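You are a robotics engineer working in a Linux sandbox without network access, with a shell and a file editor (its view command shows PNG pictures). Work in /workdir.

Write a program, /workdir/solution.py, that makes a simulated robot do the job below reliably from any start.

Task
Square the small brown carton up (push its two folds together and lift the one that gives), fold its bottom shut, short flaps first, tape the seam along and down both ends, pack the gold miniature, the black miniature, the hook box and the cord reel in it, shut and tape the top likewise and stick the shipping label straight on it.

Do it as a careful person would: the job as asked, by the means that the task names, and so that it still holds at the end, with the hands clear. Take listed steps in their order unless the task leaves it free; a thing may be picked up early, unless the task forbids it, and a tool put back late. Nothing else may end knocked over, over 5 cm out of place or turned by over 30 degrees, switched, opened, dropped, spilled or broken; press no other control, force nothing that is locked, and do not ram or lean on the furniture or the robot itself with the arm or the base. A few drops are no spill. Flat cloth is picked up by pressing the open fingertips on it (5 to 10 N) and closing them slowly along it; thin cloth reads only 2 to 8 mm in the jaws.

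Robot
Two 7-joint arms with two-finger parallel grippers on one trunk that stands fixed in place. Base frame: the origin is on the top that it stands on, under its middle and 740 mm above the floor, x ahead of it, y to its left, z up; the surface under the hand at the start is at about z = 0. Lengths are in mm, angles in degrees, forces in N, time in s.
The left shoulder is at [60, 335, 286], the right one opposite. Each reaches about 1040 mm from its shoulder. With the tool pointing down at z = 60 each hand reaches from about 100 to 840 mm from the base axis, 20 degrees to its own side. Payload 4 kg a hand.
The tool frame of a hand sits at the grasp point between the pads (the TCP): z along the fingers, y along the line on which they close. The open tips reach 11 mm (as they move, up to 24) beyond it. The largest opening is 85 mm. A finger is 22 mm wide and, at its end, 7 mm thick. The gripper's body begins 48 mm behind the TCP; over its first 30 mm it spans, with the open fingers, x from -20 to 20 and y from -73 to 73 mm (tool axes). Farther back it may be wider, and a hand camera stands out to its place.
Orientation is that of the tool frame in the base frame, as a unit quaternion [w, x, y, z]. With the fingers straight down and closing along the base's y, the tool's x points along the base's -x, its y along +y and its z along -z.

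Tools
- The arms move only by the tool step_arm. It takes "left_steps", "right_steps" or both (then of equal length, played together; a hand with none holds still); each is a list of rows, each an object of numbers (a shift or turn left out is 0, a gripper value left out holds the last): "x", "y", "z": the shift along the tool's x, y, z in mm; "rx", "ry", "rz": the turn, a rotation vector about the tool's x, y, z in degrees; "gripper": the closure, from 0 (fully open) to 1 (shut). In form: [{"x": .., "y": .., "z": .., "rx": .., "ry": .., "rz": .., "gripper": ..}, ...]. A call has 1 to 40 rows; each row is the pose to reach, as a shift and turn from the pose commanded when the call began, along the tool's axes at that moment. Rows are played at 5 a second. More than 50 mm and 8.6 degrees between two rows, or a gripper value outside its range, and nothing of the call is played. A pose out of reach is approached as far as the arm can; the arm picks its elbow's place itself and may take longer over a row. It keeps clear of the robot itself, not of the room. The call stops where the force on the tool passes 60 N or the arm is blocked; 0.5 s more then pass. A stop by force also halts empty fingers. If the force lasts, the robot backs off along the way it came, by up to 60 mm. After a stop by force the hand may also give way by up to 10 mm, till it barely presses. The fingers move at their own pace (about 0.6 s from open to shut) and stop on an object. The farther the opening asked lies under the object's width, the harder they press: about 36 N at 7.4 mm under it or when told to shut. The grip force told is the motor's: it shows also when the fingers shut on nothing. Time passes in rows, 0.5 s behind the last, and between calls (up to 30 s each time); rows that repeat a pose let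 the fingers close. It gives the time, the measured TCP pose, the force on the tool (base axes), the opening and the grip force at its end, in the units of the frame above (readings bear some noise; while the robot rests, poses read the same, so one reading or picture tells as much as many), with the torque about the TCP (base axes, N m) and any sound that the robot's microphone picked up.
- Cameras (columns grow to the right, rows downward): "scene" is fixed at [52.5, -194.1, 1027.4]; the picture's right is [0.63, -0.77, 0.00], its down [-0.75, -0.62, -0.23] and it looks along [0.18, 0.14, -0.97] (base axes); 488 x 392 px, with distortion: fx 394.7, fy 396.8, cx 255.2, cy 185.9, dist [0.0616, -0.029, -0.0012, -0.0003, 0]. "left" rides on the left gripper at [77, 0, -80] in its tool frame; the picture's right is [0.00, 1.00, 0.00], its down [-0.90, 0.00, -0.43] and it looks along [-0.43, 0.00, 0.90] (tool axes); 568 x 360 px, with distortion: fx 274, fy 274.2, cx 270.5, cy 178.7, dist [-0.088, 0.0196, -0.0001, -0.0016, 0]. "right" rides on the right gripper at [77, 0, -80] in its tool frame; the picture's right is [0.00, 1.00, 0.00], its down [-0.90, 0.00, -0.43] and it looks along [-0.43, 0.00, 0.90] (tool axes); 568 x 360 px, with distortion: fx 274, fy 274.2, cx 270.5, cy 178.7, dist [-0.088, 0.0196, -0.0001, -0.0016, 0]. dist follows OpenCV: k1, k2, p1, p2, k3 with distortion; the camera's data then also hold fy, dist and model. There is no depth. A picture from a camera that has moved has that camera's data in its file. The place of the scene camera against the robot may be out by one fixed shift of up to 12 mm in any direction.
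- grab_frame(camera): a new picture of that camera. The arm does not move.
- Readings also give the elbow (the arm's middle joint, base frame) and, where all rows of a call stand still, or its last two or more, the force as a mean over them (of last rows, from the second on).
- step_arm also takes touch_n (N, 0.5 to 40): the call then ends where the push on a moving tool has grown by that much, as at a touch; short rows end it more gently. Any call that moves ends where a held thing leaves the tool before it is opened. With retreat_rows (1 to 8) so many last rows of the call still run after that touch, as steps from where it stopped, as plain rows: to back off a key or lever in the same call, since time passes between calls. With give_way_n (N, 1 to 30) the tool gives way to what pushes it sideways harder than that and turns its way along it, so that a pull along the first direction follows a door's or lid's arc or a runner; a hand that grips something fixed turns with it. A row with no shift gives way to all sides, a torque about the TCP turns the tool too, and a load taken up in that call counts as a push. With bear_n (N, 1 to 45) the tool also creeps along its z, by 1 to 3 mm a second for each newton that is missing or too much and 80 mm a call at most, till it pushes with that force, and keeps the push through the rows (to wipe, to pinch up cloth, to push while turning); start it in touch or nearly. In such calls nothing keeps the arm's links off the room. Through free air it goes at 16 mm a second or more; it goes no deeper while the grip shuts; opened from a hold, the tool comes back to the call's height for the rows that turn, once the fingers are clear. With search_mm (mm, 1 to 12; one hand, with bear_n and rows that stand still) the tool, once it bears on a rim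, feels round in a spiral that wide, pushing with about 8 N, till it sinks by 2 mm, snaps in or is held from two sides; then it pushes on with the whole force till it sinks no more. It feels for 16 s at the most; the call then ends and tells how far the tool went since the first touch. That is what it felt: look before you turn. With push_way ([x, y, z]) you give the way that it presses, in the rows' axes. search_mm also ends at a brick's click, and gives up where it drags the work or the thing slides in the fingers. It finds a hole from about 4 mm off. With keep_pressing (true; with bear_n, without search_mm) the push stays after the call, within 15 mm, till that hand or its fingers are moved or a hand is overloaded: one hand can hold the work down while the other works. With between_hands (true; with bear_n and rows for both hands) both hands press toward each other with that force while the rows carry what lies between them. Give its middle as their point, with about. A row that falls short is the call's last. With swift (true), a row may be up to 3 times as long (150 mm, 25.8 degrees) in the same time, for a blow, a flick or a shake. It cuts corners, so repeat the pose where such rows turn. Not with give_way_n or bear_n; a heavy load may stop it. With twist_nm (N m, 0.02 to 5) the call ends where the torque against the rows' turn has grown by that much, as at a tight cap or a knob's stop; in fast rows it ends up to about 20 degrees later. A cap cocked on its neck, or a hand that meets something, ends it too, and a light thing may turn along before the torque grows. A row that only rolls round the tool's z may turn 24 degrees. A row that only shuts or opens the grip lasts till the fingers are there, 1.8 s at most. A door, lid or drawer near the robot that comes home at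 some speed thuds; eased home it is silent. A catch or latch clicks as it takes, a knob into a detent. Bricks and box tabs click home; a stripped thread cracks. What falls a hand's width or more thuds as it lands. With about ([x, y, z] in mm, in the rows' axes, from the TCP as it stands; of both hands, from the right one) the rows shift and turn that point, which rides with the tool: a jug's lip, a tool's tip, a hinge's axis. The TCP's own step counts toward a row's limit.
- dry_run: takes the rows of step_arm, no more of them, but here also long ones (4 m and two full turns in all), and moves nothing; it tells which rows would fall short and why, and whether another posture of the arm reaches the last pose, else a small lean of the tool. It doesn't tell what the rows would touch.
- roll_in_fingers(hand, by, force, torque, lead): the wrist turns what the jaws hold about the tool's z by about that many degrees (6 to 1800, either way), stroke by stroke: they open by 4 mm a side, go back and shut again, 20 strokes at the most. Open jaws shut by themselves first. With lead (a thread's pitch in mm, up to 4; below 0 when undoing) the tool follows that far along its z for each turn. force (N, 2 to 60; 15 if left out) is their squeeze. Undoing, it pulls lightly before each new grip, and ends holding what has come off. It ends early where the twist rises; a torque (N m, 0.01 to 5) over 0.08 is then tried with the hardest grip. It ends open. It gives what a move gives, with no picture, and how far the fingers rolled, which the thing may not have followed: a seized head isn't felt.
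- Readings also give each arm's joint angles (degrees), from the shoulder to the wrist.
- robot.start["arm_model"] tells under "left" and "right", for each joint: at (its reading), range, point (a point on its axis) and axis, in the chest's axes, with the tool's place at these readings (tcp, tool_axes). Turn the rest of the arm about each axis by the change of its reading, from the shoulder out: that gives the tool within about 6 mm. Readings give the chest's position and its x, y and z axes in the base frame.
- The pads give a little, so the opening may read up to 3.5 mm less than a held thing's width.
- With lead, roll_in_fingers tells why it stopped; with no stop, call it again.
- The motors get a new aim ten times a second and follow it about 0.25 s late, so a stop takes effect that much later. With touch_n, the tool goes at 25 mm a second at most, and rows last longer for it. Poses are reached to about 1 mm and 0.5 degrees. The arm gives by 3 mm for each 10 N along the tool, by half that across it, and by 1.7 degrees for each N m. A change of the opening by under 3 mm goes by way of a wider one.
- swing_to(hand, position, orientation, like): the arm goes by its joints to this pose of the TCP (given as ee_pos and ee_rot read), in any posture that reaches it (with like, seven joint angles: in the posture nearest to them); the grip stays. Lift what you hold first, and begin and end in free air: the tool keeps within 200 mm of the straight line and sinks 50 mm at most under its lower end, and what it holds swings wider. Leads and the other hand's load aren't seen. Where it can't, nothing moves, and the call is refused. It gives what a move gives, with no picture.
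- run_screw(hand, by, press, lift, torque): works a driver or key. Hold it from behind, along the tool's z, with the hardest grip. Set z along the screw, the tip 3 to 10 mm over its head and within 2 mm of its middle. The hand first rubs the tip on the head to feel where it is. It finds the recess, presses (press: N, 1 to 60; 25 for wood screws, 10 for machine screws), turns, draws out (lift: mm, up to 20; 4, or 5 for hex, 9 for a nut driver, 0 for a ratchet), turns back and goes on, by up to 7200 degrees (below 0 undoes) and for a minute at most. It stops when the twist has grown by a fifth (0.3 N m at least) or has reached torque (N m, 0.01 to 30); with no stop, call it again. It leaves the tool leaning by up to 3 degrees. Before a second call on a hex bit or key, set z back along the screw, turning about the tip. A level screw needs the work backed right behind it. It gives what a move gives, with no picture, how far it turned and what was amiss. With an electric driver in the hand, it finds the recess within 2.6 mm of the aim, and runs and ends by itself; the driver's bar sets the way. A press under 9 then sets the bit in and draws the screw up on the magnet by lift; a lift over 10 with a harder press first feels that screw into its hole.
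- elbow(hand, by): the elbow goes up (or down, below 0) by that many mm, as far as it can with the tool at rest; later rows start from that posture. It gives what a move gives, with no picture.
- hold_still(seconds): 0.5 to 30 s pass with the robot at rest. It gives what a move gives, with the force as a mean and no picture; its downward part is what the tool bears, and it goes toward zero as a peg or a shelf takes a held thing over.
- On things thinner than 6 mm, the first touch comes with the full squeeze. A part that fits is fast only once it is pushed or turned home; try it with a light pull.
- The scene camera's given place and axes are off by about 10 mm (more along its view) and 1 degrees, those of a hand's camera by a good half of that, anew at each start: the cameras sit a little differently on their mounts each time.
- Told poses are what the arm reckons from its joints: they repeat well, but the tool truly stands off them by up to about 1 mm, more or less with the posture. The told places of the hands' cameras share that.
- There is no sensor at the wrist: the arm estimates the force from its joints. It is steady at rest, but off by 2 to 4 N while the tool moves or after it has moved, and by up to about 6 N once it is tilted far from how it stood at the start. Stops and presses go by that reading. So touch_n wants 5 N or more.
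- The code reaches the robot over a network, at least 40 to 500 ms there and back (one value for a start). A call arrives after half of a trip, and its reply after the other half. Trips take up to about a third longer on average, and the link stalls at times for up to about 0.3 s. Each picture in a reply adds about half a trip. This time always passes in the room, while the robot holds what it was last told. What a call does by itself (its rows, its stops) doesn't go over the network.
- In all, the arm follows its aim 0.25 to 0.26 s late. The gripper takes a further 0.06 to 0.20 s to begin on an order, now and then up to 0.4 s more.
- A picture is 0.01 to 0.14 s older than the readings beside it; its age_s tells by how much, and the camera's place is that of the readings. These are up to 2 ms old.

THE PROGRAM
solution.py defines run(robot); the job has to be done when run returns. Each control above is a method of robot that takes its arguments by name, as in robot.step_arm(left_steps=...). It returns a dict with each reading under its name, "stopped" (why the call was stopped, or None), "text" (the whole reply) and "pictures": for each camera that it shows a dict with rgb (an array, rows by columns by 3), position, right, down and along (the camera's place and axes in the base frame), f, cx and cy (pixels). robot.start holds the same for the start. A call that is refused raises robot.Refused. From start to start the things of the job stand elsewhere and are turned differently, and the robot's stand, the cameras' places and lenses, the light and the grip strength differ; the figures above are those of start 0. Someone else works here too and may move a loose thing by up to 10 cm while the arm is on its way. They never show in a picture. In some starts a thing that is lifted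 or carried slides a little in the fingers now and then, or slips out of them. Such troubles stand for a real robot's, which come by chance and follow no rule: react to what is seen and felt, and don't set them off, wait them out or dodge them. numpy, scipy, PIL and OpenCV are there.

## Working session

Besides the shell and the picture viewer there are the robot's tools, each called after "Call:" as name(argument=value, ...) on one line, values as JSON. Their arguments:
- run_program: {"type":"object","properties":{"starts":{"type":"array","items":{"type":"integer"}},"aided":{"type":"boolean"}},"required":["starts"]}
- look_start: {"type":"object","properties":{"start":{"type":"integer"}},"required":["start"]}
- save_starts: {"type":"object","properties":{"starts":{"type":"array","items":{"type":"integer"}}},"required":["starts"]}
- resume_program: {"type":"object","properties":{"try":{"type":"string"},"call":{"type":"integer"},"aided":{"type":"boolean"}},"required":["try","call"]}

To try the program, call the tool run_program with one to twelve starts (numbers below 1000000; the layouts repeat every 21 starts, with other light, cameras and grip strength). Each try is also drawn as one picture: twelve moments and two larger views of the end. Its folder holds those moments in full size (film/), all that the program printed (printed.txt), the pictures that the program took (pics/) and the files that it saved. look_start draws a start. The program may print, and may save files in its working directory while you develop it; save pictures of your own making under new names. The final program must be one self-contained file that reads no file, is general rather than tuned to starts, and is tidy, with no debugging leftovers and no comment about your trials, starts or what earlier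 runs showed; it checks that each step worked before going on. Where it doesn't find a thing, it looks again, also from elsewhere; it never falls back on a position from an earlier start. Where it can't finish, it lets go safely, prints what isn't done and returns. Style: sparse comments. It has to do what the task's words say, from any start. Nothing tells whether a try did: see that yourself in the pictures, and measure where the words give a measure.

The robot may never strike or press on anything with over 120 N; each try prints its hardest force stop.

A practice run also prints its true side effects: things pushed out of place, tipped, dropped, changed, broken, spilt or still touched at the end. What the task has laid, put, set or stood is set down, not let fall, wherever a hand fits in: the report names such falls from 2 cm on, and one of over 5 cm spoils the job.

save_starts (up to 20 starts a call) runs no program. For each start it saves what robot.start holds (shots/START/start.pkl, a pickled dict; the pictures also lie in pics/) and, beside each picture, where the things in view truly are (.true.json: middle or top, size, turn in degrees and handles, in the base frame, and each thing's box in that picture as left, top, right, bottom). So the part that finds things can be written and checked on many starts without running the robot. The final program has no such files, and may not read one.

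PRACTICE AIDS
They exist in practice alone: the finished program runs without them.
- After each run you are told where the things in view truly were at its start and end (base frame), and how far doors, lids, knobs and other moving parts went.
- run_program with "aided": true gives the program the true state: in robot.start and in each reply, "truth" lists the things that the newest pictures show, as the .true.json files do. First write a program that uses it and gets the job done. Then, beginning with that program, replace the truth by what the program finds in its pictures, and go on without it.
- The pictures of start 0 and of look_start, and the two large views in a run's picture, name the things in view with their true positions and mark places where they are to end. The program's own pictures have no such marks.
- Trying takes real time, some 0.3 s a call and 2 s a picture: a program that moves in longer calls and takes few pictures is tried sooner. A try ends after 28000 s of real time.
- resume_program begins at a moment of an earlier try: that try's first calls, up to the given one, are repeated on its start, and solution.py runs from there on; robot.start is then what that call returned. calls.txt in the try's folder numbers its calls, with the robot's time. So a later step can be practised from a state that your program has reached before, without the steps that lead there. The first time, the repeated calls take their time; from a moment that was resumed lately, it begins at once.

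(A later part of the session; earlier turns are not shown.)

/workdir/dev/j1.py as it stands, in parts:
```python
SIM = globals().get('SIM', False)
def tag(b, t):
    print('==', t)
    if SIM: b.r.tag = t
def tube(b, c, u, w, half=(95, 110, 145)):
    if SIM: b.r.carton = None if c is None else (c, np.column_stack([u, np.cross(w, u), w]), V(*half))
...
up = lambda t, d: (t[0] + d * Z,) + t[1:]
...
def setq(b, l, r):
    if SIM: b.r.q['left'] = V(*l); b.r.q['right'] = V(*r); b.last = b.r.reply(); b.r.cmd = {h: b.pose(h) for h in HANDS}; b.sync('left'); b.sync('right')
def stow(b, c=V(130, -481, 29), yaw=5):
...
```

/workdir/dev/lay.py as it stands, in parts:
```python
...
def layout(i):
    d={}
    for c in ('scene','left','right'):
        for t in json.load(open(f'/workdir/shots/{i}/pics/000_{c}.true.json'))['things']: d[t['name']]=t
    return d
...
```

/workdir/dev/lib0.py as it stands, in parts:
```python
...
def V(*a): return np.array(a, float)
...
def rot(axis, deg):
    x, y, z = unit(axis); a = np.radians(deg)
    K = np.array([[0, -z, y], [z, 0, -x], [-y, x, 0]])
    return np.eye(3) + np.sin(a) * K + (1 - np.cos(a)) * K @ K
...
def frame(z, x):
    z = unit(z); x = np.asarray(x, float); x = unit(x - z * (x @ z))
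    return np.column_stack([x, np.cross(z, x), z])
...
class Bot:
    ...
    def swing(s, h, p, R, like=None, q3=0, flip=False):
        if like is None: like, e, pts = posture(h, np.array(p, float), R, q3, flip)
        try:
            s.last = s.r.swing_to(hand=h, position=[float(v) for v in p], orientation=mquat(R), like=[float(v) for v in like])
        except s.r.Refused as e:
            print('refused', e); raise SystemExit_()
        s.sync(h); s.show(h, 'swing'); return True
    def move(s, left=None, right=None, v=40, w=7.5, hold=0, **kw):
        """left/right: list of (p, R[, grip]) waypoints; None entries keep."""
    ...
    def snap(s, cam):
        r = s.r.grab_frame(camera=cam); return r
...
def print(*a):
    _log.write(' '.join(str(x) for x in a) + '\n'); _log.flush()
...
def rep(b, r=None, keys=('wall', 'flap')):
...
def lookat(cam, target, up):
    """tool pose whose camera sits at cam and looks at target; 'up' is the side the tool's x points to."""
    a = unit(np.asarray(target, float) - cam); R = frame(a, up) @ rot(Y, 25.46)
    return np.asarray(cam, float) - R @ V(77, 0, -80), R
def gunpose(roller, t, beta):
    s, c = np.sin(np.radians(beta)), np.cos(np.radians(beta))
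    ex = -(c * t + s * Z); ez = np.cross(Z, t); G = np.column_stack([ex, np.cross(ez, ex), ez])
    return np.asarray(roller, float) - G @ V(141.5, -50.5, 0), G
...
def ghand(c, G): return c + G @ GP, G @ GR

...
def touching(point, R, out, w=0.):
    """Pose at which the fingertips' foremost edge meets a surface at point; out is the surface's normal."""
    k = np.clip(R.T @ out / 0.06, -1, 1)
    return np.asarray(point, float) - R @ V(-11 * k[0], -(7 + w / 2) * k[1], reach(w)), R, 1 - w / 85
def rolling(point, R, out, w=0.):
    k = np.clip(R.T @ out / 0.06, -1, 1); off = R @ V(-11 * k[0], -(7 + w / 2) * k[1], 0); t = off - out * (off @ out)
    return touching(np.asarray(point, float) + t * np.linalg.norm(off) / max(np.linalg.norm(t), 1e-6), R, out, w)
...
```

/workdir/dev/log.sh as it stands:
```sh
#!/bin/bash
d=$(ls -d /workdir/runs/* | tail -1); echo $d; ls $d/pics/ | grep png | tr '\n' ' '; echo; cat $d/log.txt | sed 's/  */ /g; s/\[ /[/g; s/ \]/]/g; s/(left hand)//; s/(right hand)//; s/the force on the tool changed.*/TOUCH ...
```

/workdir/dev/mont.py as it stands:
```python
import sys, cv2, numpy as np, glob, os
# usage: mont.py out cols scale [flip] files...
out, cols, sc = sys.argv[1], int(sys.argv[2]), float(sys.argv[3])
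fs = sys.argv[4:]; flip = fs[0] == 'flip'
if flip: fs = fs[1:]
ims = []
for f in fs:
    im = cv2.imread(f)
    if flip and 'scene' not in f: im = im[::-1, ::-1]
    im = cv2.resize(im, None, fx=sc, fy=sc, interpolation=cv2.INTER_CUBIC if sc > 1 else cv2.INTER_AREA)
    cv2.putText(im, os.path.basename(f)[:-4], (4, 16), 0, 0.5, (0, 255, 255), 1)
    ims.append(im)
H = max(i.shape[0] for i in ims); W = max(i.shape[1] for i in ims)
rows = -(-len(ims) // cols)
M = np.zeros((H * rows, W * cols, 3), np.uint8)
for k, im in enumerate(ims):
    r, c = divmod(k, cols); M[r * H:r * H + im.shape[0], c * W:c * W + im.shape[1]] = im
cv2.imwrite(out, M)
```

Call:
resume_program(try="031_start8", call=101, aided=true)

```text
start 8: the program ran to its end; ended at 273 s after 10 calls; force stops 0; side effects: parcel gun is still touched; picture: runs/032_start8/film.png
truly, at the start (base frame, mm): gold miniature middle [143.0, 219.0, 51.0], turned 89.0 degrees; small brown carton inside top [70.0, -71.0, 99.0], turned -90.0 degrees; black miniature middle [208.0, 217.0, 51.0], turned 89.0 degrees; hook box middle [356.0, 213.0, 24.0], turned 89.0 degrees; cord reel middle [277.0, 215.0, 30.0], turned 89.0 degrees; shipping label middle [339.0, -346.0, 75.0], turned -90.0 degrees; carton leaflet middle [540.0, -166.0, 133.0], turned -90.0 degrees; label feeder middle [365.0, -346.0, 38.0], turned -90.0 degrees; small brown carton front top flap middle [214.0, -71.0, 2.0], turned to 0.0 degrees (shut 90.0, open 0.0); small brown carton left top flap middle [210.0, -56.0, 9.0], turned to 0.0 degrees (shut 90.0, open 0.0); small brown carton back top flap middle [214.0, -261.0, 12.0], turned to 0.0 degrees (shut 90.0, open 0.0); order board middle [253.0, 216.0, 6.0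], turned 89.0 degrees; blue team shirt middle [654.0, 221.0, 31.0], its own corners (two of the hem, then the upper outer ends) [[686.0, 232.0, 9.0], [660.0, 239.0, 1.0], [596.0, 307.0, 1.0], [681.0, 121.0, 2.0]], the middle of its top edge [610.0, 204.0, 2.0], 21% lying open; small brown carton left wall middle [115.0, -56.0, 9.0], turned to 2.0 degrees (shut 90.0, open 0.0); small brown carton back wall middle [115.0, -261.0, 12.0], turned to 178.0 degrees (shut 90.0, open 0.0)
truly, at the end (base frame, mm): small brown carton middle [337.0, -85.0, 147.0], turned 89.0 degrees; gold miniature middle [143.0, 219.0, 51.0], turned 89.0 degrees; small brown carton inside top [240.0, -83.0, 191.0], turned 89.0 degrees; black miniature middle [208.0, 217.0, 51.0], turned 89.0 degrees; hook box middle [356.0, 213.0, 24.0], turned 89.0 degrees; cord reel middle [277.0, 215.0, 30.0], turned 89.0 degrees; shipping label middle [339.0, -346.0, 75.0], turned -90.0 degrees; red tape gun middle [232.0, -396.0, 230.0], turned 88.0 degrees; small brown carton left bottom flap middle [239.0, -145.0, 193.0], turned to 90.0 degrees (shut 90.0, open 0.0); small brown carton left wall middle [237.0, -193.0, 147.0], turned to 88.9 degrees (shut 90.0, open 0.0); small brown carton front bottom flap middle [289.0, -84.0, 197.0], turned to 90.2 degrees (shut 90.0, open 0.0); small brown carton back bottom flap middle [192.0, -78.0, 197.0], turned to 90.2 degrees (shut 90.0, open 0.0); small brown carton right bottom flap middle [241.0, -17.0, 193.0], turned to 90.0 degrees (shut 90.0, open 0.0); small brown carton back wall middle [143.0, -77.0, 147.0], turned to 91.1 degrees (shut 90.0, open 0.0); label feeder middle [365.0, -346.0, 38.0], turned -90.0 degrees; small brown carton left top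 flap middle [237.0, -193.0, 52.0], turned to 0.1 degrees (shut 90.0, open 0.0)
truly, parts that move: small brown carton front top flap turns from 90 (shut) to 0 (open) degrees: 0 at the start, 0 to 0 on the way, 0 at the end; small brown carton left top flap turns from 90 (shut) to 0 (open) degrees: 0 at the start, 0 to 0.1 on the way, 0.1 at the end; small brown carton back top flap turns from 90 (shut) to 0 (open) degrees: 0 at the start, 0 to 2.7 on the way, 1.9 at the end; small brown carton left wall turns from 90 (shut) to 0 (open) degrees: 2 at the start, 2 to 88.9 on the way, 88.9 at the end; small brown carton back wall turns from 90 (shut) to 0 (open) degrees: 178 at the start, 91.1 to 178 on the way, 91.1 at the end; small brown carton right bottom flap turns from 90 (shut) to 0 (open) degrees: 90 at the start, 90 to 90 on the way, 90 at the end; small brown carton right wall turns from 90 (shut) to 0 (open) degrees: 88.8 at the start, 88.8 to 88.9 on the way, 88.9 at the end; small brown carton left bottom flap turns from 90 (shut) to 0 (open) degrees: 90 at the start, 90 to 90 on the way, 90 at the end
```

```bash
cd /workdir; bash dev/log.sh 80; d=$(ls -d runs/* | tail -1)/pics; python3 dev/mont.py a.png 1 1.4 $(ls $d/*.png | tail -1)
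```

```text
/workdir/runs/032_start8
150_left.png 
 249.8 move r p [231.3 -389.4 246.8] d [0.3 -2.8 1.2] F [-1.3 -9.7 -2.9] w 21.8 
 251.3 move r p [231. -370.3 281.6] d [-0.5 -1.5 1.1] F [-2.2 -8.2 -2.7] w 21.8 
 253.5 move r p [230.6 -371. 249.] d [-0.9 -2.2 1.5] F [-2. -7.3 -0.4] w 21.8 q 
 T bB=90 bT=2 bW=91 body [337.0, -85.0, 146.0] yaw 89.0 tilt 90 fB=90 in [241.0,
 255.3 move r p [232. -343.3 283.3] d [-0.2 -1.1 0.9] F [-1.6 -4.9 -3.2] w 21.8 
 256.9 move r p [232.5 -316.7 305.2] d [-0.4 -0.6 0.7] F [-1.7 -3.7 -4.4] w 21.8
 258.9 move r p [232.3 -345.8 305.5] d [0.2 0.2 1.] F [-1.7 -0.5 -2.8] w 21.8 q 
 263.0 move r p [229. -450.9 227.3] d [-0.4 0.2 0.9] F [-2.3 -2.1 -1.9] w 21.8 q
 264.8 move l p [213.5 122.2 336.7] d [-1.1 -0.3 0.6] F [0.4 -1.5 0.4] w 85.1 q 
 273.0 swing l p [239.1 -214.9 312.1] d [0. 0. 0.] F [0.5 0.1 0.3] w 85.1 q [69 
```

View /workdir/a.png

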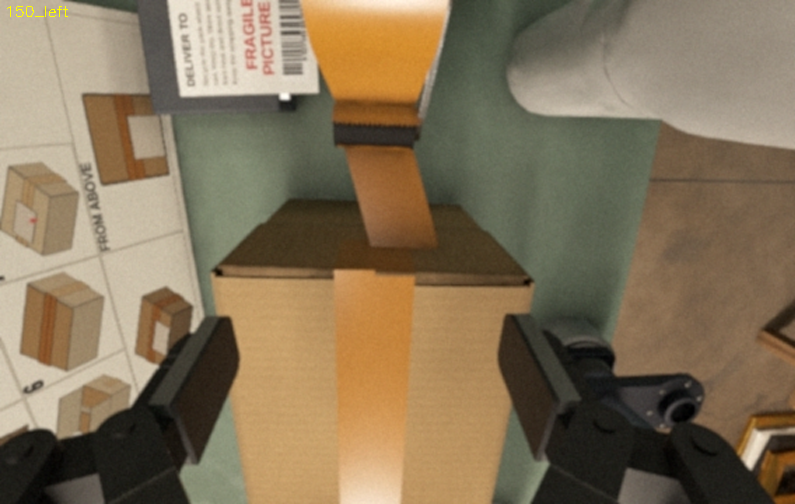

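```bash
cd /workdir; python3 -c "
import cv2,numpy as np
a=cv2.imread('runs/032_start8/pics/150_left.png')[60:220,190:350]
b=cv2.imread('runs/031_start8/pics/147_left.png')[60:220,190:350]
f=lambda i:cv2.resize((255*(i/255.)**0.6).astype(np.uint8),None,fx=4,fy=4,interpolation=cv2.INTER_CUBIC)
cv2.imwrite('a.png',np.hstack([f(a),f(b)]))
"; grep -l . runs/01*/pics/*right.json | head -40 | tr '\n' ' '
```

```text
runs/010_start8/pics/000_right.json runs/010_start8/pics/027_right.json runs/012_start8/pics/025_right.json runs/013_start8/pics/000_right.json runs/013_start8/pics/005_right.json runs/013_start8/pics/008_right.json runs/013_start8/pics/012_right.json runs/019_start8/pics/000_right.json 
```

View /workdir/a.png

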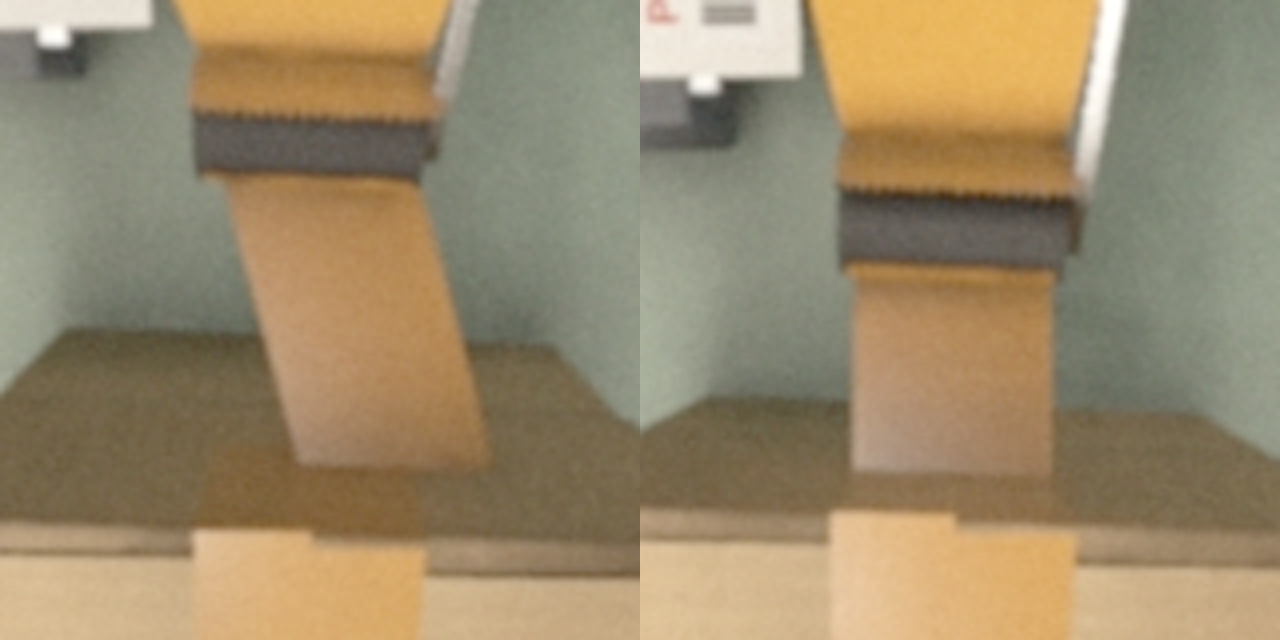

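```bash
cd /workdir; cat dev/lib0.py dev/j1.py > solution.py; cat >> solution.py <<'EOF'
def job(robot, b):
    c = V(239, -83, 0); t = rot(Z, -1.5) @ -Y
    g = lambda a, z, be: ghand(*gunpose(c + t * a + (199 + z) * Z, t, be))
    b.cmd['right'] = g(120, -55, 45)
    b.cmd['left'] = b.cmd['left'][0] - 7.6 * Z, b.cmd['left'][1]
    b.move(right=g(120, -55, 52), w=3, hold=1)
    b.move(right=g(121, -55, 60), w=3, hold=1)
    b.move(right=g(121, -59, 60), v=2, hold=1)
    b.move(right=g(150, -59, 60), v=5, hold=1)
    b.move(right=g(190, -55, 15), v=8, hold=1)
    p, R = b.cmd['left']; b.move(left=[(p + 40 * Z, R, 0), (p + V(30, 150, 120), R)])
    b.swing('left', *lookat(c + V(0, -200, 400), c + V(0, -120, 170), -Y - Z))
    b.snap('left')
EOF
```

```text
(no output)
```

Call:
resume_program(try="032_start8", call=106, aided=true)

```text
start 8: the program ran to its end; ended at 278 s after 8 calls; force stops 0; side effects: parcel gun is still touched; picture: runs/033_start8/film.png
truly, at the start (base frame, mm): gold miniature middle [143.0, 219.0, 51.0], turned 89.0 degrees; small brown carton inside top [70.0, -71.0, 99.0], turned -90.0 degrees; black miniature middle [208.0, 217.0, 51.0], turned 89.0 degrees; hook box middle [356.0, 213.0, 24.0], turned 89.0 degrees; cord reel middle [277.0, 215.0, 30.0], turned 89.0 degrees; shipping label middle [339.0, -346.0, 75.0], turned -90.0 degrees; carton leaflet middle [540.0, -166.0, 133.0], turned -90.0 degrees; label feeder middle [365.0, -346.0, 38.0], turned -90.0 degrees; small brown carton front top flap middle [214.0, -71.0, 2.0], turned to 0.0 degrees (shut 90.0, open 0.0); small brown carton left top flap middle [210.0, -56.0, 9.0], turned to 0.0 degrees (shut 90.0, open 0.0); small brown carton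 back top flap middle [214.0, -261.0, 12.0], turned to 0.0 degrees (shut 90.0, open 0.0); order board middle [253.0, 216.0, 6.0], turned 89.0 degrees; blue team shirt middle [654.0, 221.0, 31.0], its own corners (two of the hem, then the upper outer ends) [[686.0, 232.0, 9.0], [660.0, 239.0, 1.0], [596.0, 307.0, 1.0], [681.0, 121.0, 2.0]], the middle of its top edge [610.0, 204.0, 2.0], 21% lying open; small brown carton left wall middle [115.0, -56.0, 9.0], turned to 2.0 degrees (shut 90.0, open 0.0); small brown carton back wall middle [115.0, -261.0, 12.0], turned to 178.0 degrees (shut 90.0, open 0.0)
truly, at the end (base frame, mm): small brown carton middle [337.0, -85.0, 147.0], turned 89.0 degrees; gold miniature middle [143.0, 219.0, 51.0], turned 89.0 degrees; small brown carton inside top [240.0, -83.0, 191.0], turned 89.0 degrees; black miniature middle [208.0, 217.0, 51.0], turned 89.0 degrees; hook box middle [356.0, 213.0, 24.0], turned 89.0 degrees; cord reel middle [277.0, 215.0, 30.0], turned 89.0 degrees; shipping label middle [339.0, -346.0, 75.0], turned -90.0 degrees; red tape gun middle [232.0, -396.0, 230.0], turned 87.0 degrees; small brown carton left bottom flap middle [239.0, -145.0, 193.0], turned to 90.0 degrees (shut 90.0, open 0.0); small brown carton left wall middle [237.0, -193.0, 147.0], turned to 88.9 degrees (shut 90.0, open 0.0); small brown carton front bottom flap middle [289.0, -84.0, 197.0], turned to 90.2 degrees (shut 90.0, open 0.0); small brown carton back bottom flap middle [191.0, -78.0, 197.0], turned to 90.2 degrees (shut 90.0, open 0.0); small brown carton right bottom flap middle [241.0, -17.0, 193.0], turned to 90.0 degrees (shut 90.0, open 0.0); small brown carton back wall middle [143.0, -77.0, 146.0], turned to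 91.1 degrees (shut 90.0, open 0.0); label feeder middle [365.0, -346.0, 38.0], turned -90.0 degrees; small brown carton left top flap middle [237.0, -193.0, 52.0], turned to 0.1 degrees (shut 90.0, open 0.0)
truly, parts that move: small brown carton front top flap turns from 90 (shut) to 0 (open) degrees: 0 at the start, 0 to 0 on the way, 0 at the end; small brown carton left top flap turns from 90 (shut) to 0 (open) degrees: 0 at the start, 0 to 0.1 on the way, 0.1 at the end; small brown carton back top flap turns from 90 (shut) to 0 (open) degrees: 0 at the start, 0 to 1.9 on the way, 1.9 at the end; small brown carton left wall turns from 90 (shut) to 0 (open) degrees: 2 at the start, 2 to 88.9 on the way, 88.9 at the end; small brown carton back wall turns from 90 (shut) to 0 (open) degrees: 178 at the start, 91.1 to 178 on the way, 91.1 at the end; small brown carton back bottom flap turns from 90 (shut) to 0 (open) degrees: 90.2 at the start, 90.2 to 90.2 on the way, 90.2 at the end; small brown carton right bottom flap turns from 90 (shut) to 0 (open) degrees: 90 at the start, 90 to 90 on the way, 90 at the end; small brown carton right wall turns from 90 (shut) to 0 (open) degrees: 88.9 at the start, 88.9 to 88.9 on the way, 88.9 at the end
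```

```bash
cd /workdir; bash dev/log.sh 80; d=$(ls -d runs/* | tail -1)/pics; python3 dev/mont.py a.png 1 1.4 $(ls $d/*.png | tail -1)
```

```text
/workdir/runs/033_start8
155_left.png 
 258.2 move r p [233. -296.7 318.4] d [-0.4 -1. 1.3] F [-2. -4.8 -4.4] w 21.8 q 
 259.6 move r p [233.6 -274.7 331.5] d [-0.5 -3. 3.2] F [-2.4 -10.9 4.8] w 21.8 
 260.8 move r p [233.6 -276. 329.] d [-0.5 -4.3 4.7] F [-1.5 -15.3 10.6] w 22.6 
 262.7 move r p [233.5 -300.4 325.1] d [0.2 0.3 0.8] F [-1.7 -0.5 -2.6] w 22.6 q
 268.2 move r p [228.6 -450.4 228.] d [-0.8 0.7 1.6] F [-2. -0.3 -3.1] w 22.6 q 
 269.9 move l p [213.2 122.3 336.9] d [-1.5 -0.3 0.8] F [-0.4 -1.7 1.6] w 85.1 q
 278.2 swing l p [239.4 -215.2 311.4] d [0. 0. 0.] F [0.3 0.1 1.1] w 85.1 q [69 
```

View /workdir/a.png

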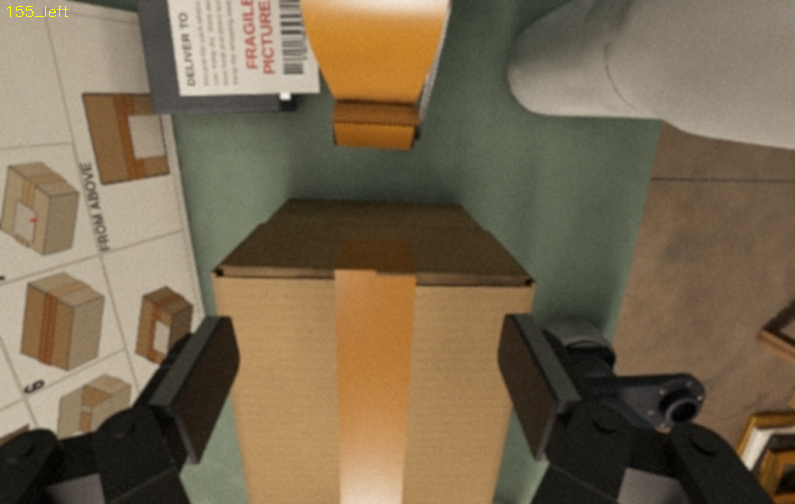

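```bash
cd /workdir; cat dev/lay.py | head -30; python3 - <<'EOF'
import sys; sys.path.insert(0,'dev')
from lay import layout
for i in range(20):
    L=layout(i)
    def f(n):
        t=L.get(n)
        if not t: return '-'
        c=t.get('centre',t.get('top')); return f"({c[0]:.0f},{c[1]:.0f}|{t['yaw']:.0f})"
    print(i,*[k+f(n) for k,n in (('C','small brown carton inside'),('F','label feeder'),('Lf','carton leaflet'),('B','order board'),('g','gold miniature'),('b','black miniature'),('r','cord reel'),('h','hook box'),('G','red tape gun'))], [ (n,t['centre'][:2]) for n,t in L.items() if not any(s in n for s in ('carton','label','board','minia','reel','hook','gun'))])
EOF
```

```text
import json, numpy as np, cv2
def layout(i):
    d={}
    for c in ('scene','left','right'):
        for t in json.load(open(f'/workdir/shots/{i}/pics/000_{c}.true.json'))['things']: d[t['name']]=t
    return d
def rect(c,sz,yaw):
    a=np.radians(yaw);u=np.array([np.cos(a),np.sin(a)]);v=np.array([-u[1],u[0]])
    return np.array([np.array(c[:2])+u*sz[0]/2*i+v*sz[1]/2*j for i,j in((1,1),(1,-1),(-1,-1),(-1,1))])
def carton(d):
    t=d['small brown carton inside'];a=np.radians(t['yaw']);u=np.array([np.cos(a),np.sin(a)]);v=np.array([-u[1],u[0]])
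    return np.array(t['top'][:2])+v*45+u*95,t['yaw']
if __name__=='__main__':
    ims=[]
    for i in range(20):
        d=layout(i); im=np.full((300,460,3),255,np.uint8)
        P=lambda p:np.round(np.c_[(420-np.atleast_2d(p)[:,1])*.42,(620-np.atleast_2d(p)[:,0])*.42]).astype(np.int32)
        for g in range(-600,700,100):
            cv2.polylines(im,[P([[g,-700],[g,500]]),P([[-100,g],[700,g]])],False,(235,235,235) if g else (200,200,200))
        for n in ('order board','carton leaflet','label feeder','gold miniature','black miniature','red tape gun'):
            if n in d: cv2.polylines(im,[P(rect(d[n]['centre'],d[n]['size'],d[n]['yaw']))],True,(0,0,0))
        c,y=carton(d); cv2.polylines(im,[P(rect(c,(410,291),y))],True,(0,100,200),2)
        for p in ((0,0),(60,330),(60,-330)): cv2.circle(im,tuple(P(p)[0].tolist()),21,(200,0,0),1)
        cv2.putText(im,str(i),(5,20),0,.7,(0,0,255),2); ims.append(im)
    cv2.imwrite('/workdir/a.png',np.vstack([np.hstack(ims[r*4:r*4+4]) for r in range(5)]))
0 C(88,-98|-98) F(338,-310|-86) Lf(583,-138|-88) B(154,194|89) g(44,195|89) b(109,194|89) r(178,193|89) h(257,192|89) G- [('blue team shirt', [654.0, 220.0])]
1 C(119,-57|-99) F(349,-320|-99) Lf(578,-120|-85) B(391,228|-71) g(495,265|-71) b(433,243|-71) r(368,220|-71) h(294,194|-71) G- []
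2 C(108,-86|-100) F(349,-307|-92) Lf(559,-202|-97) B(299,165|-95) g(409,155|-95) b(344,161|-95) r(275,168|-95) h(197,175|-95) G- [('blue team shirt', [654.0, 221.0])]
3 C(126,-66|-121) F(349,-328|-88) Lf(575,-177|-82) B(232,212|-180) g(233,102|-180) b(232,167|-180) r(232,236|-180) h(231,315|-180) G- [('blue team shirt', [654.0, 221.0])]
4 C(112,-97|-93) F(365,-308|-91) Lf(583,-163|-87) B(304,183|-14) g(329,290|-14) b(314,227|-14) r(298,160|-14) h(279,83|-14) G- [('blue team shirt', [654.0, 221.0])]
5 C(70,-71|-90) F(365,-346|-90) Lf(540,-166|-90) B(251,212|-150) g(305,116|-150) b(273,173|-150) r(239,233|-150) h(200,302|-150) G- [('blue team shirt', [654.0, 221.0])]
6 C(103,-129|-101) F(342,-360|-102) Lf(538,-243|-94) B(246,205|-93) g(355,199|-93) b(290,203|-93) r(222,207|-93) h(143,211|-93) G- [('blue team shirt', [654.0, 170.0])]
7 C(126,-108|-101) F(364,-344|-92) Lf(564,-176|-87) B(266,164|-75) g(373,191|-75) b(310,175|-75) r(243,158|-75) h(167,138|-75) G- [('blue team shirt', [654.0, 221.0])]
8 C(70,-71|-90) F(365,-346|-90) Lf(540,-166|-90) B(253,216|89) g(143,219|89) b(208,217|89) r(277,215|89) h(356,213|89) G- [('blue team shirt', [654.0, 221.0])]
9 C(70,-71|-90) F(365,-346|-90) Lf(540,-166|-90) B(371,190|-63) g(469,240|-63) b(411,210|-63) r(350,179|-63) h(279,143|-63) G- []
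10 C(78,-126|-94) F(347,-363|-83) Lf(568,-243|-90) B- g(278,171|-77) b(215,157|-77) r(148,142|-77) h(71,124|-77) G(200,-533|1) [('blue team shirt', [654.0, 170.0])]
11 C(111,-27|-96) F(355,-323|-84) Lf(536,-96|-90) B(320,195|172) g(305,86|172) b(314,151|172) r(323,219|172) h(334,297|172) G- [('blue team shirt', [654.0, 221.0])]
12 C(70,-71|-90) F(365,-346|-90) Lf(540,-166|-90) B(335,215|51) g(250,284|51) b(300,243|51) r(354,200|51) h(415,150|51) G- [('blue team shirt', [654.0, 220.0])]
13 C(70,-71|-90) F(365,-346|-90) Lf(540,-166|-90) B(301,172|94) g(191,164|94) b(256,169|94) r(325,174|94) h(404,179|94) G- [('blue team shirt', [654.0, 220.0])]
14 C(114,-38|-104) F(346,-267|-93) Lf(570,-52|-90) B(219,187|-95) g(329,177|-95) b(264,183|-95) r(195,189|-95) h(117,196|-95) G- [('blue team shirt', [654.0, 270.0])]
15 C(106,-86|-107) F(355,-326|-88) Lf(563,-140|-99) B(253,208|152) g(202,111|152) b(232,168|152) r(264,229|152) h(301,300|152) G- [('blue team shirt', [654.0, 221.0])]
16 C(70,-71|-90) F(365,-346|-90) Lf(540,-166|-90) B(370,206|-15) g(398,312|-15) b(381,250|-15) r(364,183|-15) h(343,107|-15) G- []
17 C(98,-87|-104) F(350,-315|-84) Lf(558,-111|-93) B(267,223|-83) g(376,236|-83) b(312,228|-83) r(243,220|-83) h(165,211|-83) G- [('blue team shirt', [654.0, 221.0])]
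18 C(70,-71|-90) F(365,-346|-90) Lf(540,-166|-90) B(260,161|93) g(150,155|93) b(215,159|93) r(284,162|93) h(363,166|93) G- [('blue team shirt', [654.0, 221.0])]
19 C(90,-114|-98) F(365,-346|-90) Lf(579,-137|-83) B(264,162|-110) g(368,125|-110) b(306,147|-110) r(241,170|-110) h(167,196|-110) G- []
```

```bash
cd /workdir; python3 dev/lay.py; python3 -c "
import cv2
im=cv2.imread('a.png'); cv2.imwrite('a.png',cv2.resize(im,None,fx=.85,fy=.85,interpolation=cv2.INTER_AREA))"
```

```text
(no output)
```

View /workdir/a.png

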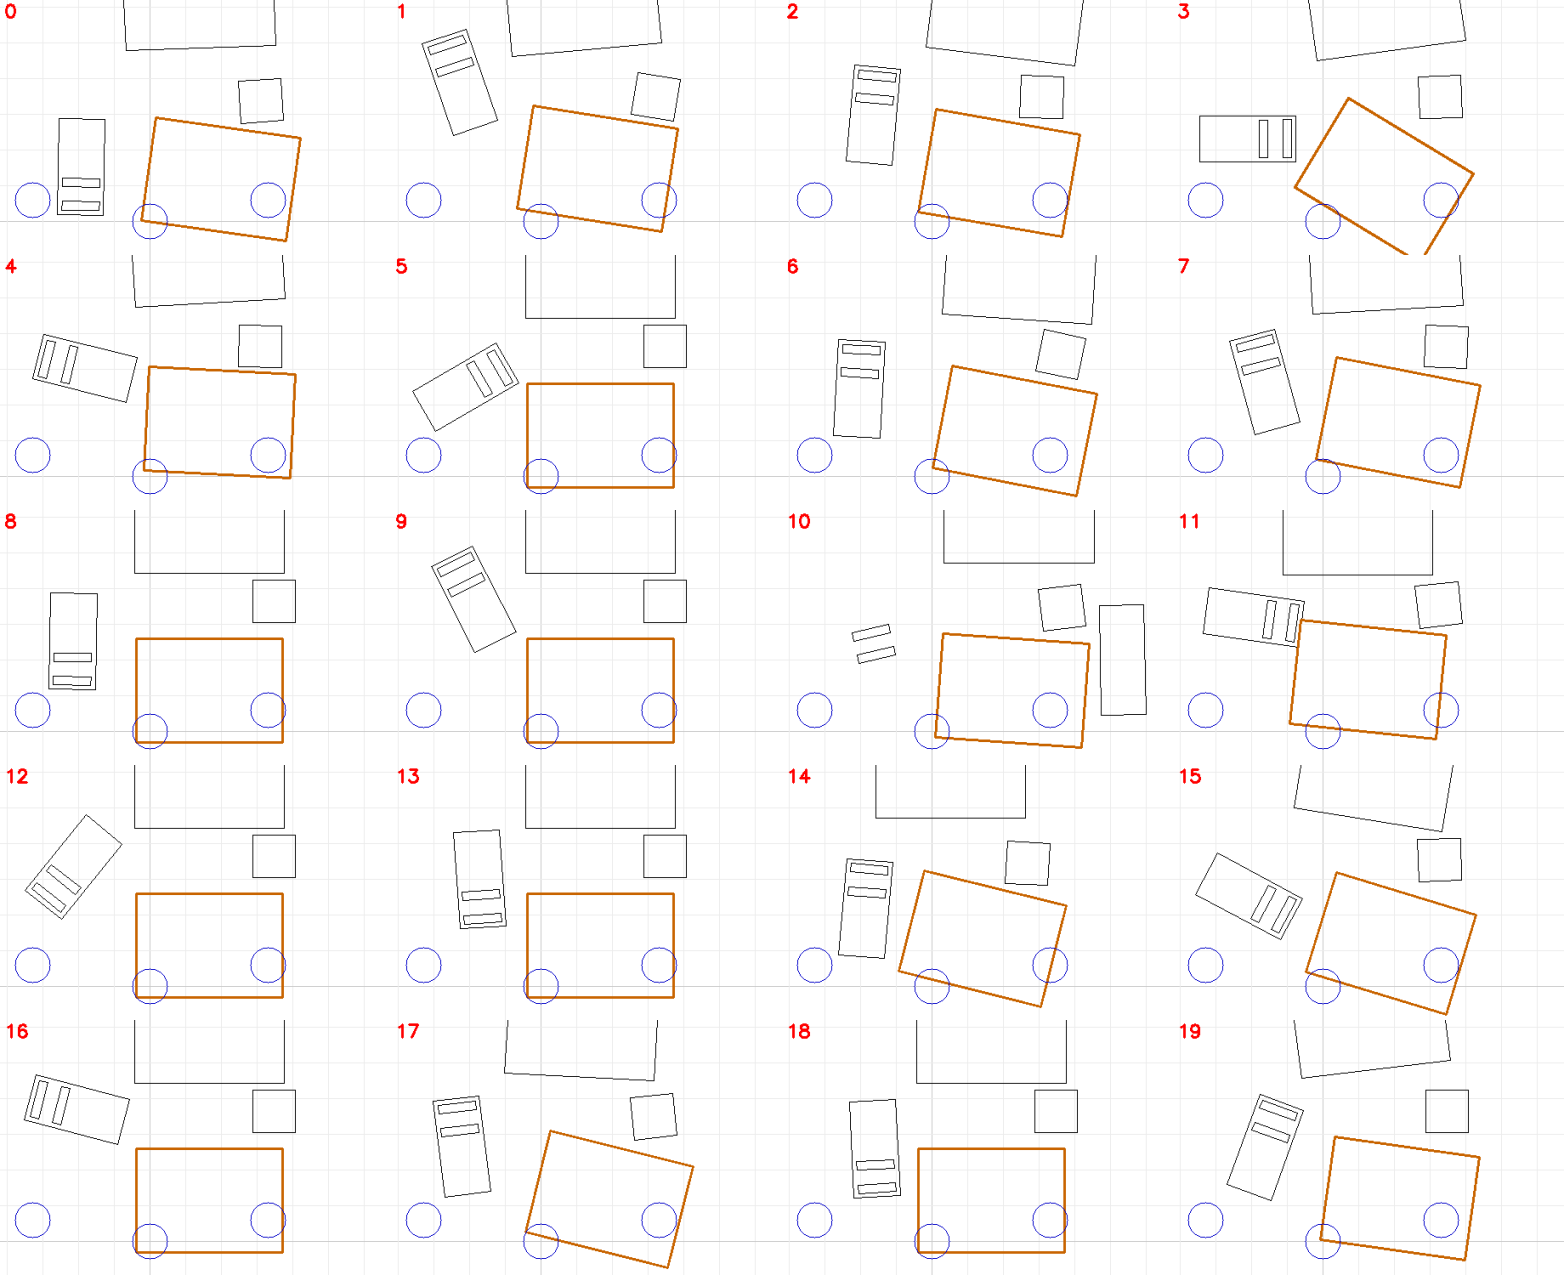

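```bash
cd /workdir; tail -2 runs/033_start8/calls.txt; cat >> dev/j1.py <<'EOF'
def flip(b, c, c1, yaw0=0, sg=1, q3=0):
    tag(b, 'flip'); hl = 114; zg = 135; HT = 199
    tube(b, c + 100 * Z, X, Z, (98, 114, 100))
    RP = frame(-Z - 0.6 * Y + 0.3 * X, Y)
    def hands(c, zc, a, pitch, g, yw=0):
        Q0 = rot(Z, yw); Q = Q0 @ rot(Y, a); t = Q0 @ Y; P = c + zc * Z + Q @ ((zg - HT / 2) * Z)
        R = Q0 @ rot(X, -pitch) @ rot(Y, a) @ frame(Y, -Z)
        return touching(P + g * t, Q0 @ RP, t), rolling(P - g * t, R, -t, 85)
    L, R = hands(c, HT / 2, 0, 25, hl + 25, yaw0)
    b.swing('left', *up(L, 110)[:2]); b.swing('right', *up(R, 110)[:2], q3=q3)
    b.move(left=up(L, 110), right=up(R, 110), hold=2)
    b.move(left=L, right=R, v=25)
    b.move(*hands(c, HT / 2, 0, 25, hl + 2, yaw0), v=8, hold=1); rep(b)
    g = hl - 4
    b.move(*hands(c, HT / 2, 0, 25, g, yaw0), v=3, hold=2); rep(b)
    tube(b, None, X, Z); zc = 170
    W = [hands(c, HT / 2 + (zc - HT / 2) * k, 0, 25 * (1 - k), g, yaw0) for k in np.linspace(0, 1, 9)[1:]]
    b.move([w[0] for w in W], [w[1] for w in W], hold=1); rep(b)
    W = [hands(c + (c1 - c) * k, zc, sg * 180 * k, 0, g, yaw0 * (1 - k)) for k in np.linspace(0, 1, 31)[1:]]
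    b.move([w[0] for w in W], [w[1] for w in W], hold=1); rep(b)
    if not SIM: rep(b, b.snap('scene'))
    W = [hands(c1, zc + (HT / 2 + 8 - zc) * k, sg * 180, 30 * k, g) for k in np.linspace(0, 1, 9)[1:]]
    b.move([w[0] for w in W], [w[1] for w in W], hold=1); rep(b)
    tube(b, c1 + 100 * Z, X, Z, (98, 114, 100))
    b.move(*hands(c1, HT / 2 - 1, sg * 180, 30, g), v=3, hold=2); rep(b)
    L, R = hands(c1, HT / 2, sg * 180, 30, hl + 15)
    b.move(L, R, v=4); rep(b)
    b.move(up(L, 170), up(R, 170), v=25)
    if not SIM: rep(b, b.snap('scene'))
EOF
for sg in 1 -1; do for q3 in 0 -30 30; do
cat dev/lib0.py dev/j1.py > solution.py; cat >> solution.py <<EOF
def job(robot, b):
    setq(b, [69,34,-3,65,1,78,18], [-32,-12,0,112,0,79,33])
    flip(b, V(240, -81, 0), V(240, -80, 0), -1, $sg, $q3)
EOF
echo $sg $q3; python3 dev/sim.py solution.py 8 | sed -n '2p;6,9p' ; done; done
```

```text
113 278.2 s swing_to
114 278.3 s grab_frame
1 0
  10.5 flip swing r[-47,21,0,140,-40,79,-13]
  16.5 flip  l[81,8,35,154,-132,19,-2] r[-45,46,-4,147,-54,55,10] l.q4=8 r.q4=15
  19.0 flip  l[58,-8,8,144,-31,13,-107] r[-52,60,-7,141,-45,71,11] l.q4=9 r.q4=16
  25.9 flip  l[82,8,36,154,-136,19,0] r[-18,79,32,136,-52,99,-136] l.q4=8
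  28.4 flip  l[77,32,38,160,-143,49,10] r[-6,66,46,148,-65,86,-139] l.camera/black miniature=6 l.self=6 l.q4=2 r.q4=14
1 -30
  11.0 flip swing r[-71,24,-30,139,-37,71,-23]
  17.0 flip  l[81,8,35,154,-132,19,-2] r[-64,51,-30,146,-44,40,-8] l.q4=8 r.elbow/rwall=16 r.q4=16
  19.5 flip  l[58,-8,8,144,-31,13,-107] r[-69,66,-29,141,-38,56,-7] l.q4=9 r.elbow/rwall=-46 r.q4=17
  26.4 flip  l[82,8,36,154,-136,19,0] r[-31,74,16,136,-52,85,-148] l.q4=8 r.elbow/rwall=-40
  28.9 flip  l[77,32,38,160,-143,49,10] r[-20,58,25,147,-66,68,-147] l.camera/black miniature=6 l.self=6 l.q4=2 r.q4=15
1 30
  10.2 flip swing r[-24,22,30,141,-40,87,-4]
  16.2 flip  l[81,8,35,154,-132,19,-2] r[-26,48,23,147,-56,70,22] l.q4=8 r.q4=15
  18.7 flip  l[58,-8,8,144,-31,13,-107] r[-34,60,16,142,-47,86,25] l.q4=9 r.q4=15
  25.6 flip  l[82,8,36,154,-136,19,0] r[-3,91,51,137,-47,119,-119] l.q4=8 r.elbow/leaflet=2 r.q6=15
  28.1 flip  l[77,32,38,160,-143,49,10] r[7,84,70,148,-56,113,-125] l.camera/black miniature=6 l.self=6 l.q4=2 r.elbow/leaflet=5 r.q6=15 r.q4=14
-1 0
  10.5 flip swing r[-47,21,0,140,-40,79,-13]
  16.5 flip  l[81,8,35,154,-132,19,-2] r[-45,46,-4,147,-54,55,10] l.q4=8 r.q4=15
  19.0 flip  l[58,-8,8,144,-31,13,-107] r[-52,60,-7,141,-45,71,11] l.q4=9 r.q4=16
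  25.9 flip  l[181,-10,131,155,3,-14,-137] r[-86,94,-49,134,1,40,130] l.q4=6 r.elbow/rwall=-108 r.q4=19
  28.4 flip  l[203,-33,151,160,-7,-43,-123] r[-74,72,-49,145,3,16,121] l.camera/black miniature=6 l.self=6 l.q1=-11 r.elbow/rwall=-108 r.q4=17
-1 -30
  11.0 flip swing r[-71,24,-30,139,-37,71,-23]
  17.0 flip  l[81,8,35,154,-132,19,-2] r[-64,51,-30,146,-44,40,-8] l.q4=8 r.elbow/rwall=16 r.q4=16
  19.5 flip  l[58,-8,8,144,-31,13,-107] r[-69,66,-29,141,-38,56,-7] l.q4=9 r.elbow/rwall=-46 r.q4=17
  26.4 flip  l[181,-10,131,155,3,-14,-137] r[-95,109,-63,134,27,46,97] l.q4=6 r.elbow/rwall=-109 r.q4=19
  28.9 flip  l[203,-33,151,160,-7,-43,-123] r[-79,81,-60,145,40,20,81] l.camera/black miniature=6 l.self=6 l.q1=-11 r.elbow/rwall=-109 r.q4=17
-1 30
  10.2 flip swing r[-24,22,30,141,-40,87,-4]
  16.2 flip  l[81,8,35,154,-132,19,-2] r[-26,48,23,147,-56,70,22] l.q4=8 r.q4=15
  18.7 flip  l[58,-8,8,144,-31,13,-107] r[-34,60,16,142,-47,86,25] l.q4=9 r.q4=15
  25.6 flip  l[181,-10,131,155,3,-14,-137] r[-74,82,-34,134,-25,46,163] l.q4=6 r.elbow/rwall=-91 r.q4=18
  28.1 flip  l[203,-33,151,160,-7,-43,-123] r[-68,66,-39,145,-32,19,159] l.camera/black miniature=6 l.self=6 l.q1=-11 r.elbow/rwall=-87 r.q4=17
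```

```bash
cd /workdir; sed -i 's/RP = frame(-Z - 0.6 \* Y + 0.3 \* X, Y)/RP = frame(-Z - 0.5 * Y - 0.35 * X, Y)/; s/def flip(b, c, c1, yaw0=0, sg=1, q3=0):/def flip(b, c, c1, yaw0=0, sg=1, q3=0, p0=25):/; s/hands(c, HT \/ 2, 0, 25,/hands(c, HT \/ 2, 0, p0,/; s/0, 25 \* (1 - k), g/0, p0 * (1 - k), g/' dev/j1.py
for x in "240 12" "270 25"; do set -- $x
cat dev/lib0.py dev/j1.py > solution.py; cat >> solution.py <<EOF
def job(robot, b):
    setq(b, [69,34,-3,65,1,78,18], [-32,-12,0,112,0,79,33])
    flip(b, V($1, -81, 0), V(270, -80, 0), -1, 1, -10, $2)
EOF
python3 dev/sim.py solution.py 8  ; done; python3 dev/sim.py solution.py 0 2 3 4 11 14 15
```

```text
   6.9 flip swing l[23,7,0,118,-33,67,-100]
  10.3 flip swing r[-58,37,-10,140,-39,77,-7]
  11.6 flip  l[23,7,0,118,-33,67,-100] r[-58,37,-10,140,-39,77,-7]
  13.3 flip  l[22,20,-2,128,-42,48,-83] r[-57,60,-8,138,-42,60,6] r.elbow/rwall=5
  14.8 flip  l[25,21,-3,127,-43,47,-86] r[-55,61,-11,141,-46,56,9] r.elbow/rwall=5
  16.3 flip  l[25,21,-3,126,-43,47,-87] r[-55,62,-11,141,-47,55,10] r.elbow/rwall=6
  18.8 flip  l[27,12,-1,120,-37,58,-99] r[-57,61,-13,141,-44,66,6] r.elbow/rwall=0
  25.7 flip  l[24,23,-2,123,-42,49,-88] r[-21,74,24,132,-55,97,-147] r.elbow/rwall=8
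  28.2 flip  l[22,32,-5,126,-49,39,-77] r[-8,59,36,143,-67,81,-151] r.q4=19
  29.9 flip  l[21,34,-5,126,-51,37,-75] r[-8,61,35,143,-69,80,-149] r.knuckle/label feeder=17 r.q4=19
  31.6 flip  l[19,33,-5,127,-50,38,-73] r[-11,61,37,141,-65,81,-150] r.knuckle/label feeder=9 r.q4=20
  33.7 flip  l[23,11,1,115,-34,66,-99] r[1,25,51,138,-46,91,-184] r.q4=20 r.q7=8
   6.8 flip swing l[21,10,0,114,-33,69,-99]
  10.4 flip swing r[-51,23,-10,136,-43,77,-19]
  11.7 flip  l[21,10,0,114,-33,69,-99] r[-51,23,-10,136,-43,77,-19]
  13.4 flip  l[20,22,-2,124,-40,51,-84] r[-50,45,-9,139,-47,57,-2]
  14.9 flip  l[23,23,-3,122,-41,49,-87] r[-48,46,-12,142,-52,54,0]
  16.4 flip  l[23,23,-3,122,-41,49,-88] r[-47,46,-12,142,-54,53,1] r.q4=20
  18.9 flip  l[24,15,-1,116,-36,61,-98] r[-54,60,-15,137,-47,70,3] r.elbow/rwall=17
  25.8 flip  l[23,23,-3,123,-42,48,-88] r[-21,74,23,132,-55,96,-147]
  28.3 flip  l[21,32,-6,126,-49,38,-77] r[-9,59,35,143,-67,80,-151] r.q4=19
  30.0 flip  l[21,34,-6,126,-50,37,-76] r[-9,61,34,143,-69,80,-150] r.knuckle/label feeder=17 r.q4=19
  31.7 flip  l[18,33,-6,127,-49,38,-73] r[-11,61,36,141,-65,80,-150] r.knuckle/label feeder=9 r.q4=20
  33.8 flip  l[22,11,0,115,-34,66,-99] r[0,24,50,138,-46,91,-185] r.q4=20 r.q7=7
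0 34s flip:r.camera/label feeder=11 flip:r.knuckle/label feeder=-0 flip:r.q7=7
2 34s flip:r.knuckle/label feeder=-1 flip:r.finger/label feeder=-5 flip:r.q7=7
3 34s flip:r.knuckle/label feeder=5 flip:l.camera/black miniature=5 flip:l.knuckle/gold miniature=1 flip:r.q7=7
4 34s flip:r.knuckle/label feeder=-0 flip:r.finger/label feeder=-3 flip:r.q7=7
11 34s flip:r.knuckle/label feeder=3 flip:l.finger/gold miniature=2 flip:l.camera/black miniature=4 flip:l.knuckle/gold miniature=-9 flip:r.q7=7
14 34s flip:l.camera/black miniature=8 flip:r.finger/label feeder=-18 flip:r.q7=7
15 34s flip:r.knuckle/label feeder=4 flip:l.camera/black miniature=5 flip:r.q7=7
```

```bash
cd /workdir; python3 - <<'EOF'
s=open('dev/j1.py').read()
s=s.replace("hl = 114; zg = 135; HT = 199","hl = 114; HT = 199")
s=s.replace("RP = frame(-Z - 0.5 * Y - 0.35 * X, Y)","RP = frame(-Z - 0.45 * Y - 0.35 * X, Y)")
s=s.replace("P = c + zc * Z + Q @ ((zg - HT / 2) * Z)\n","P = lambda zg: c + zc * Z + Q @ ((zg - HT / 2) * Z)\n")
s=s.replace("return touching(P + g * t, Q0 @ RP, t), rolling(P - g * t, R, -t, 85)","return touching(P(112) + g * t, Q0 @ RP, t), rolling(P(119) - g * t, R, -t, 85)")
s=s.replace("    b.move(up(L, 170), up(R, 170), v=25)\n","    b.move(up(L, 170), (R[0] + V(20, -40, 70), R[1]), v=25)\n    b.swing('right', V(300, -380, 300), frame(-Z, X))\n")
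open('dev/j1.py','w').write(s)
EOF
cat dev/lib0.py dev/j1.py > solution.py; cat >> solution.py <<EOF
def job(robot, b):
    setq(b, [69,34,-3,65,1,78,18], [-32,-12,0,112,0,79,33])
    flip(b, V(270, -95, 0), V(270, -95, 0), -1, 1, -10, 25)
EOF
python3 dev/sim.py solution.py 0 2 3 4 8 11 15
cat dev/lib0.py dev/j1.py > solution.py; cat >> solution.py <<EOF
def job(robot, b):
    setq(b, [69,34,-3,65,1,78,18], [-56,40,-42,100,-6,105,34])
    stow(b)
    flip(b, V(240, -81, 0), V(270, -100, 0), -1, 1, -5, 12)
EOF
python3 dev/sim.py solution.py 8
```

```text
0 44s flip:r.camera/label feeder=-2 flip:r.elbow/rwall=2 flip:r.finger/label feeder=5
2 44s flip:r.camera/label feeder=5 flip:r.elbow/rwall=2 flip:r.finger/label feeder=4
3 44s flip:r.camera/label feeder=6 flip:r.elbow/rwall=2
4 44s flip:r.elbow/rwall=2 flip:r.finger/label feeder=4
8 44s flip:r.elbow/rwall=2
11 44s flip:r.camera/label feeder=12 flip:r.elbow/rwall=2
15 44s flip:r.camera/label feeder=12 flip:r.elbow/rwall=2
   3.6 stow swing r[-33,-12,0,112,0,79,33]
  11.2 stow swing r[-164,22,-35,133,-22,62,148]
  13.1 stow  r[-157,50,-28,138,-17,31,153] r.finger/red tape gun=-23
  15.0 stow  r[-156,54,-26,138,-16,28,154] r.finger/red tape gun=-34
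  16.5 stow  r[-156,54,-26,138,-16,28,154] r.finger/red tape gun=-31
  18.6 stow  r[-164,22,-35,133,-21,62,148] r.finger/red tape gun=-26
  26.1 stow swing r[-33,-12,0,112,0,79,33]
  33.0 flip swing l[25,9,0,119,-32,64,-100]
  36.6 flip swing r[-54,40,-5,140,-40,76,-3]
  37.9 flip  l[25,9,0,119,-32,64,-100] r[-54,40,-5,140,-40,76,-3]
  39.6 flip  l[23,23,-2,128,-42,45,-84] r[-54,62,-4,137,-44,61,11] r.elbow/rwall=8
  41.1 flip  l[26,24,-3,127,-43,44,-87] r[-52,64,-7,140,-48,57,13] r.elbow/rwall=9
  42.6 flip  l[27,24,-3,126,-43,43,-88] r[-52,64,-7,141,-49,56,14] r.elbow/rwall=10
  45.1 flip  l[29,15,-1,121,-36,55,-99] r[-54,64,-9,140,-45,67,10] r.elbow/rwall=4
  52.0 flip  l[29,21,-1,118,-38,52,-98] r[-18,73,32,132,-51,103,-145] r.elbow/rwall=11
  54.5 flip  l[27,29,-4,122,-43,43,-88] r[-5,59,46,142,-62,88,-150]
  56.2 flip  l[27,30,-4,122,-44,41,-87] r[-6,61,45,141,-63,88,-149]
  57.9 flip  l[24,29,-4,124,-44,42,-85] r[-8,61,46,139,-60,88,-150] r.knuckle/label feeder=18
  60.0 flip  l[28,10,1,109,-31,69,-107] r[-7,49,54,132,-49,96,-163]
  69.8 flip swing r[-12,-8,0,115,0,73,12]
```

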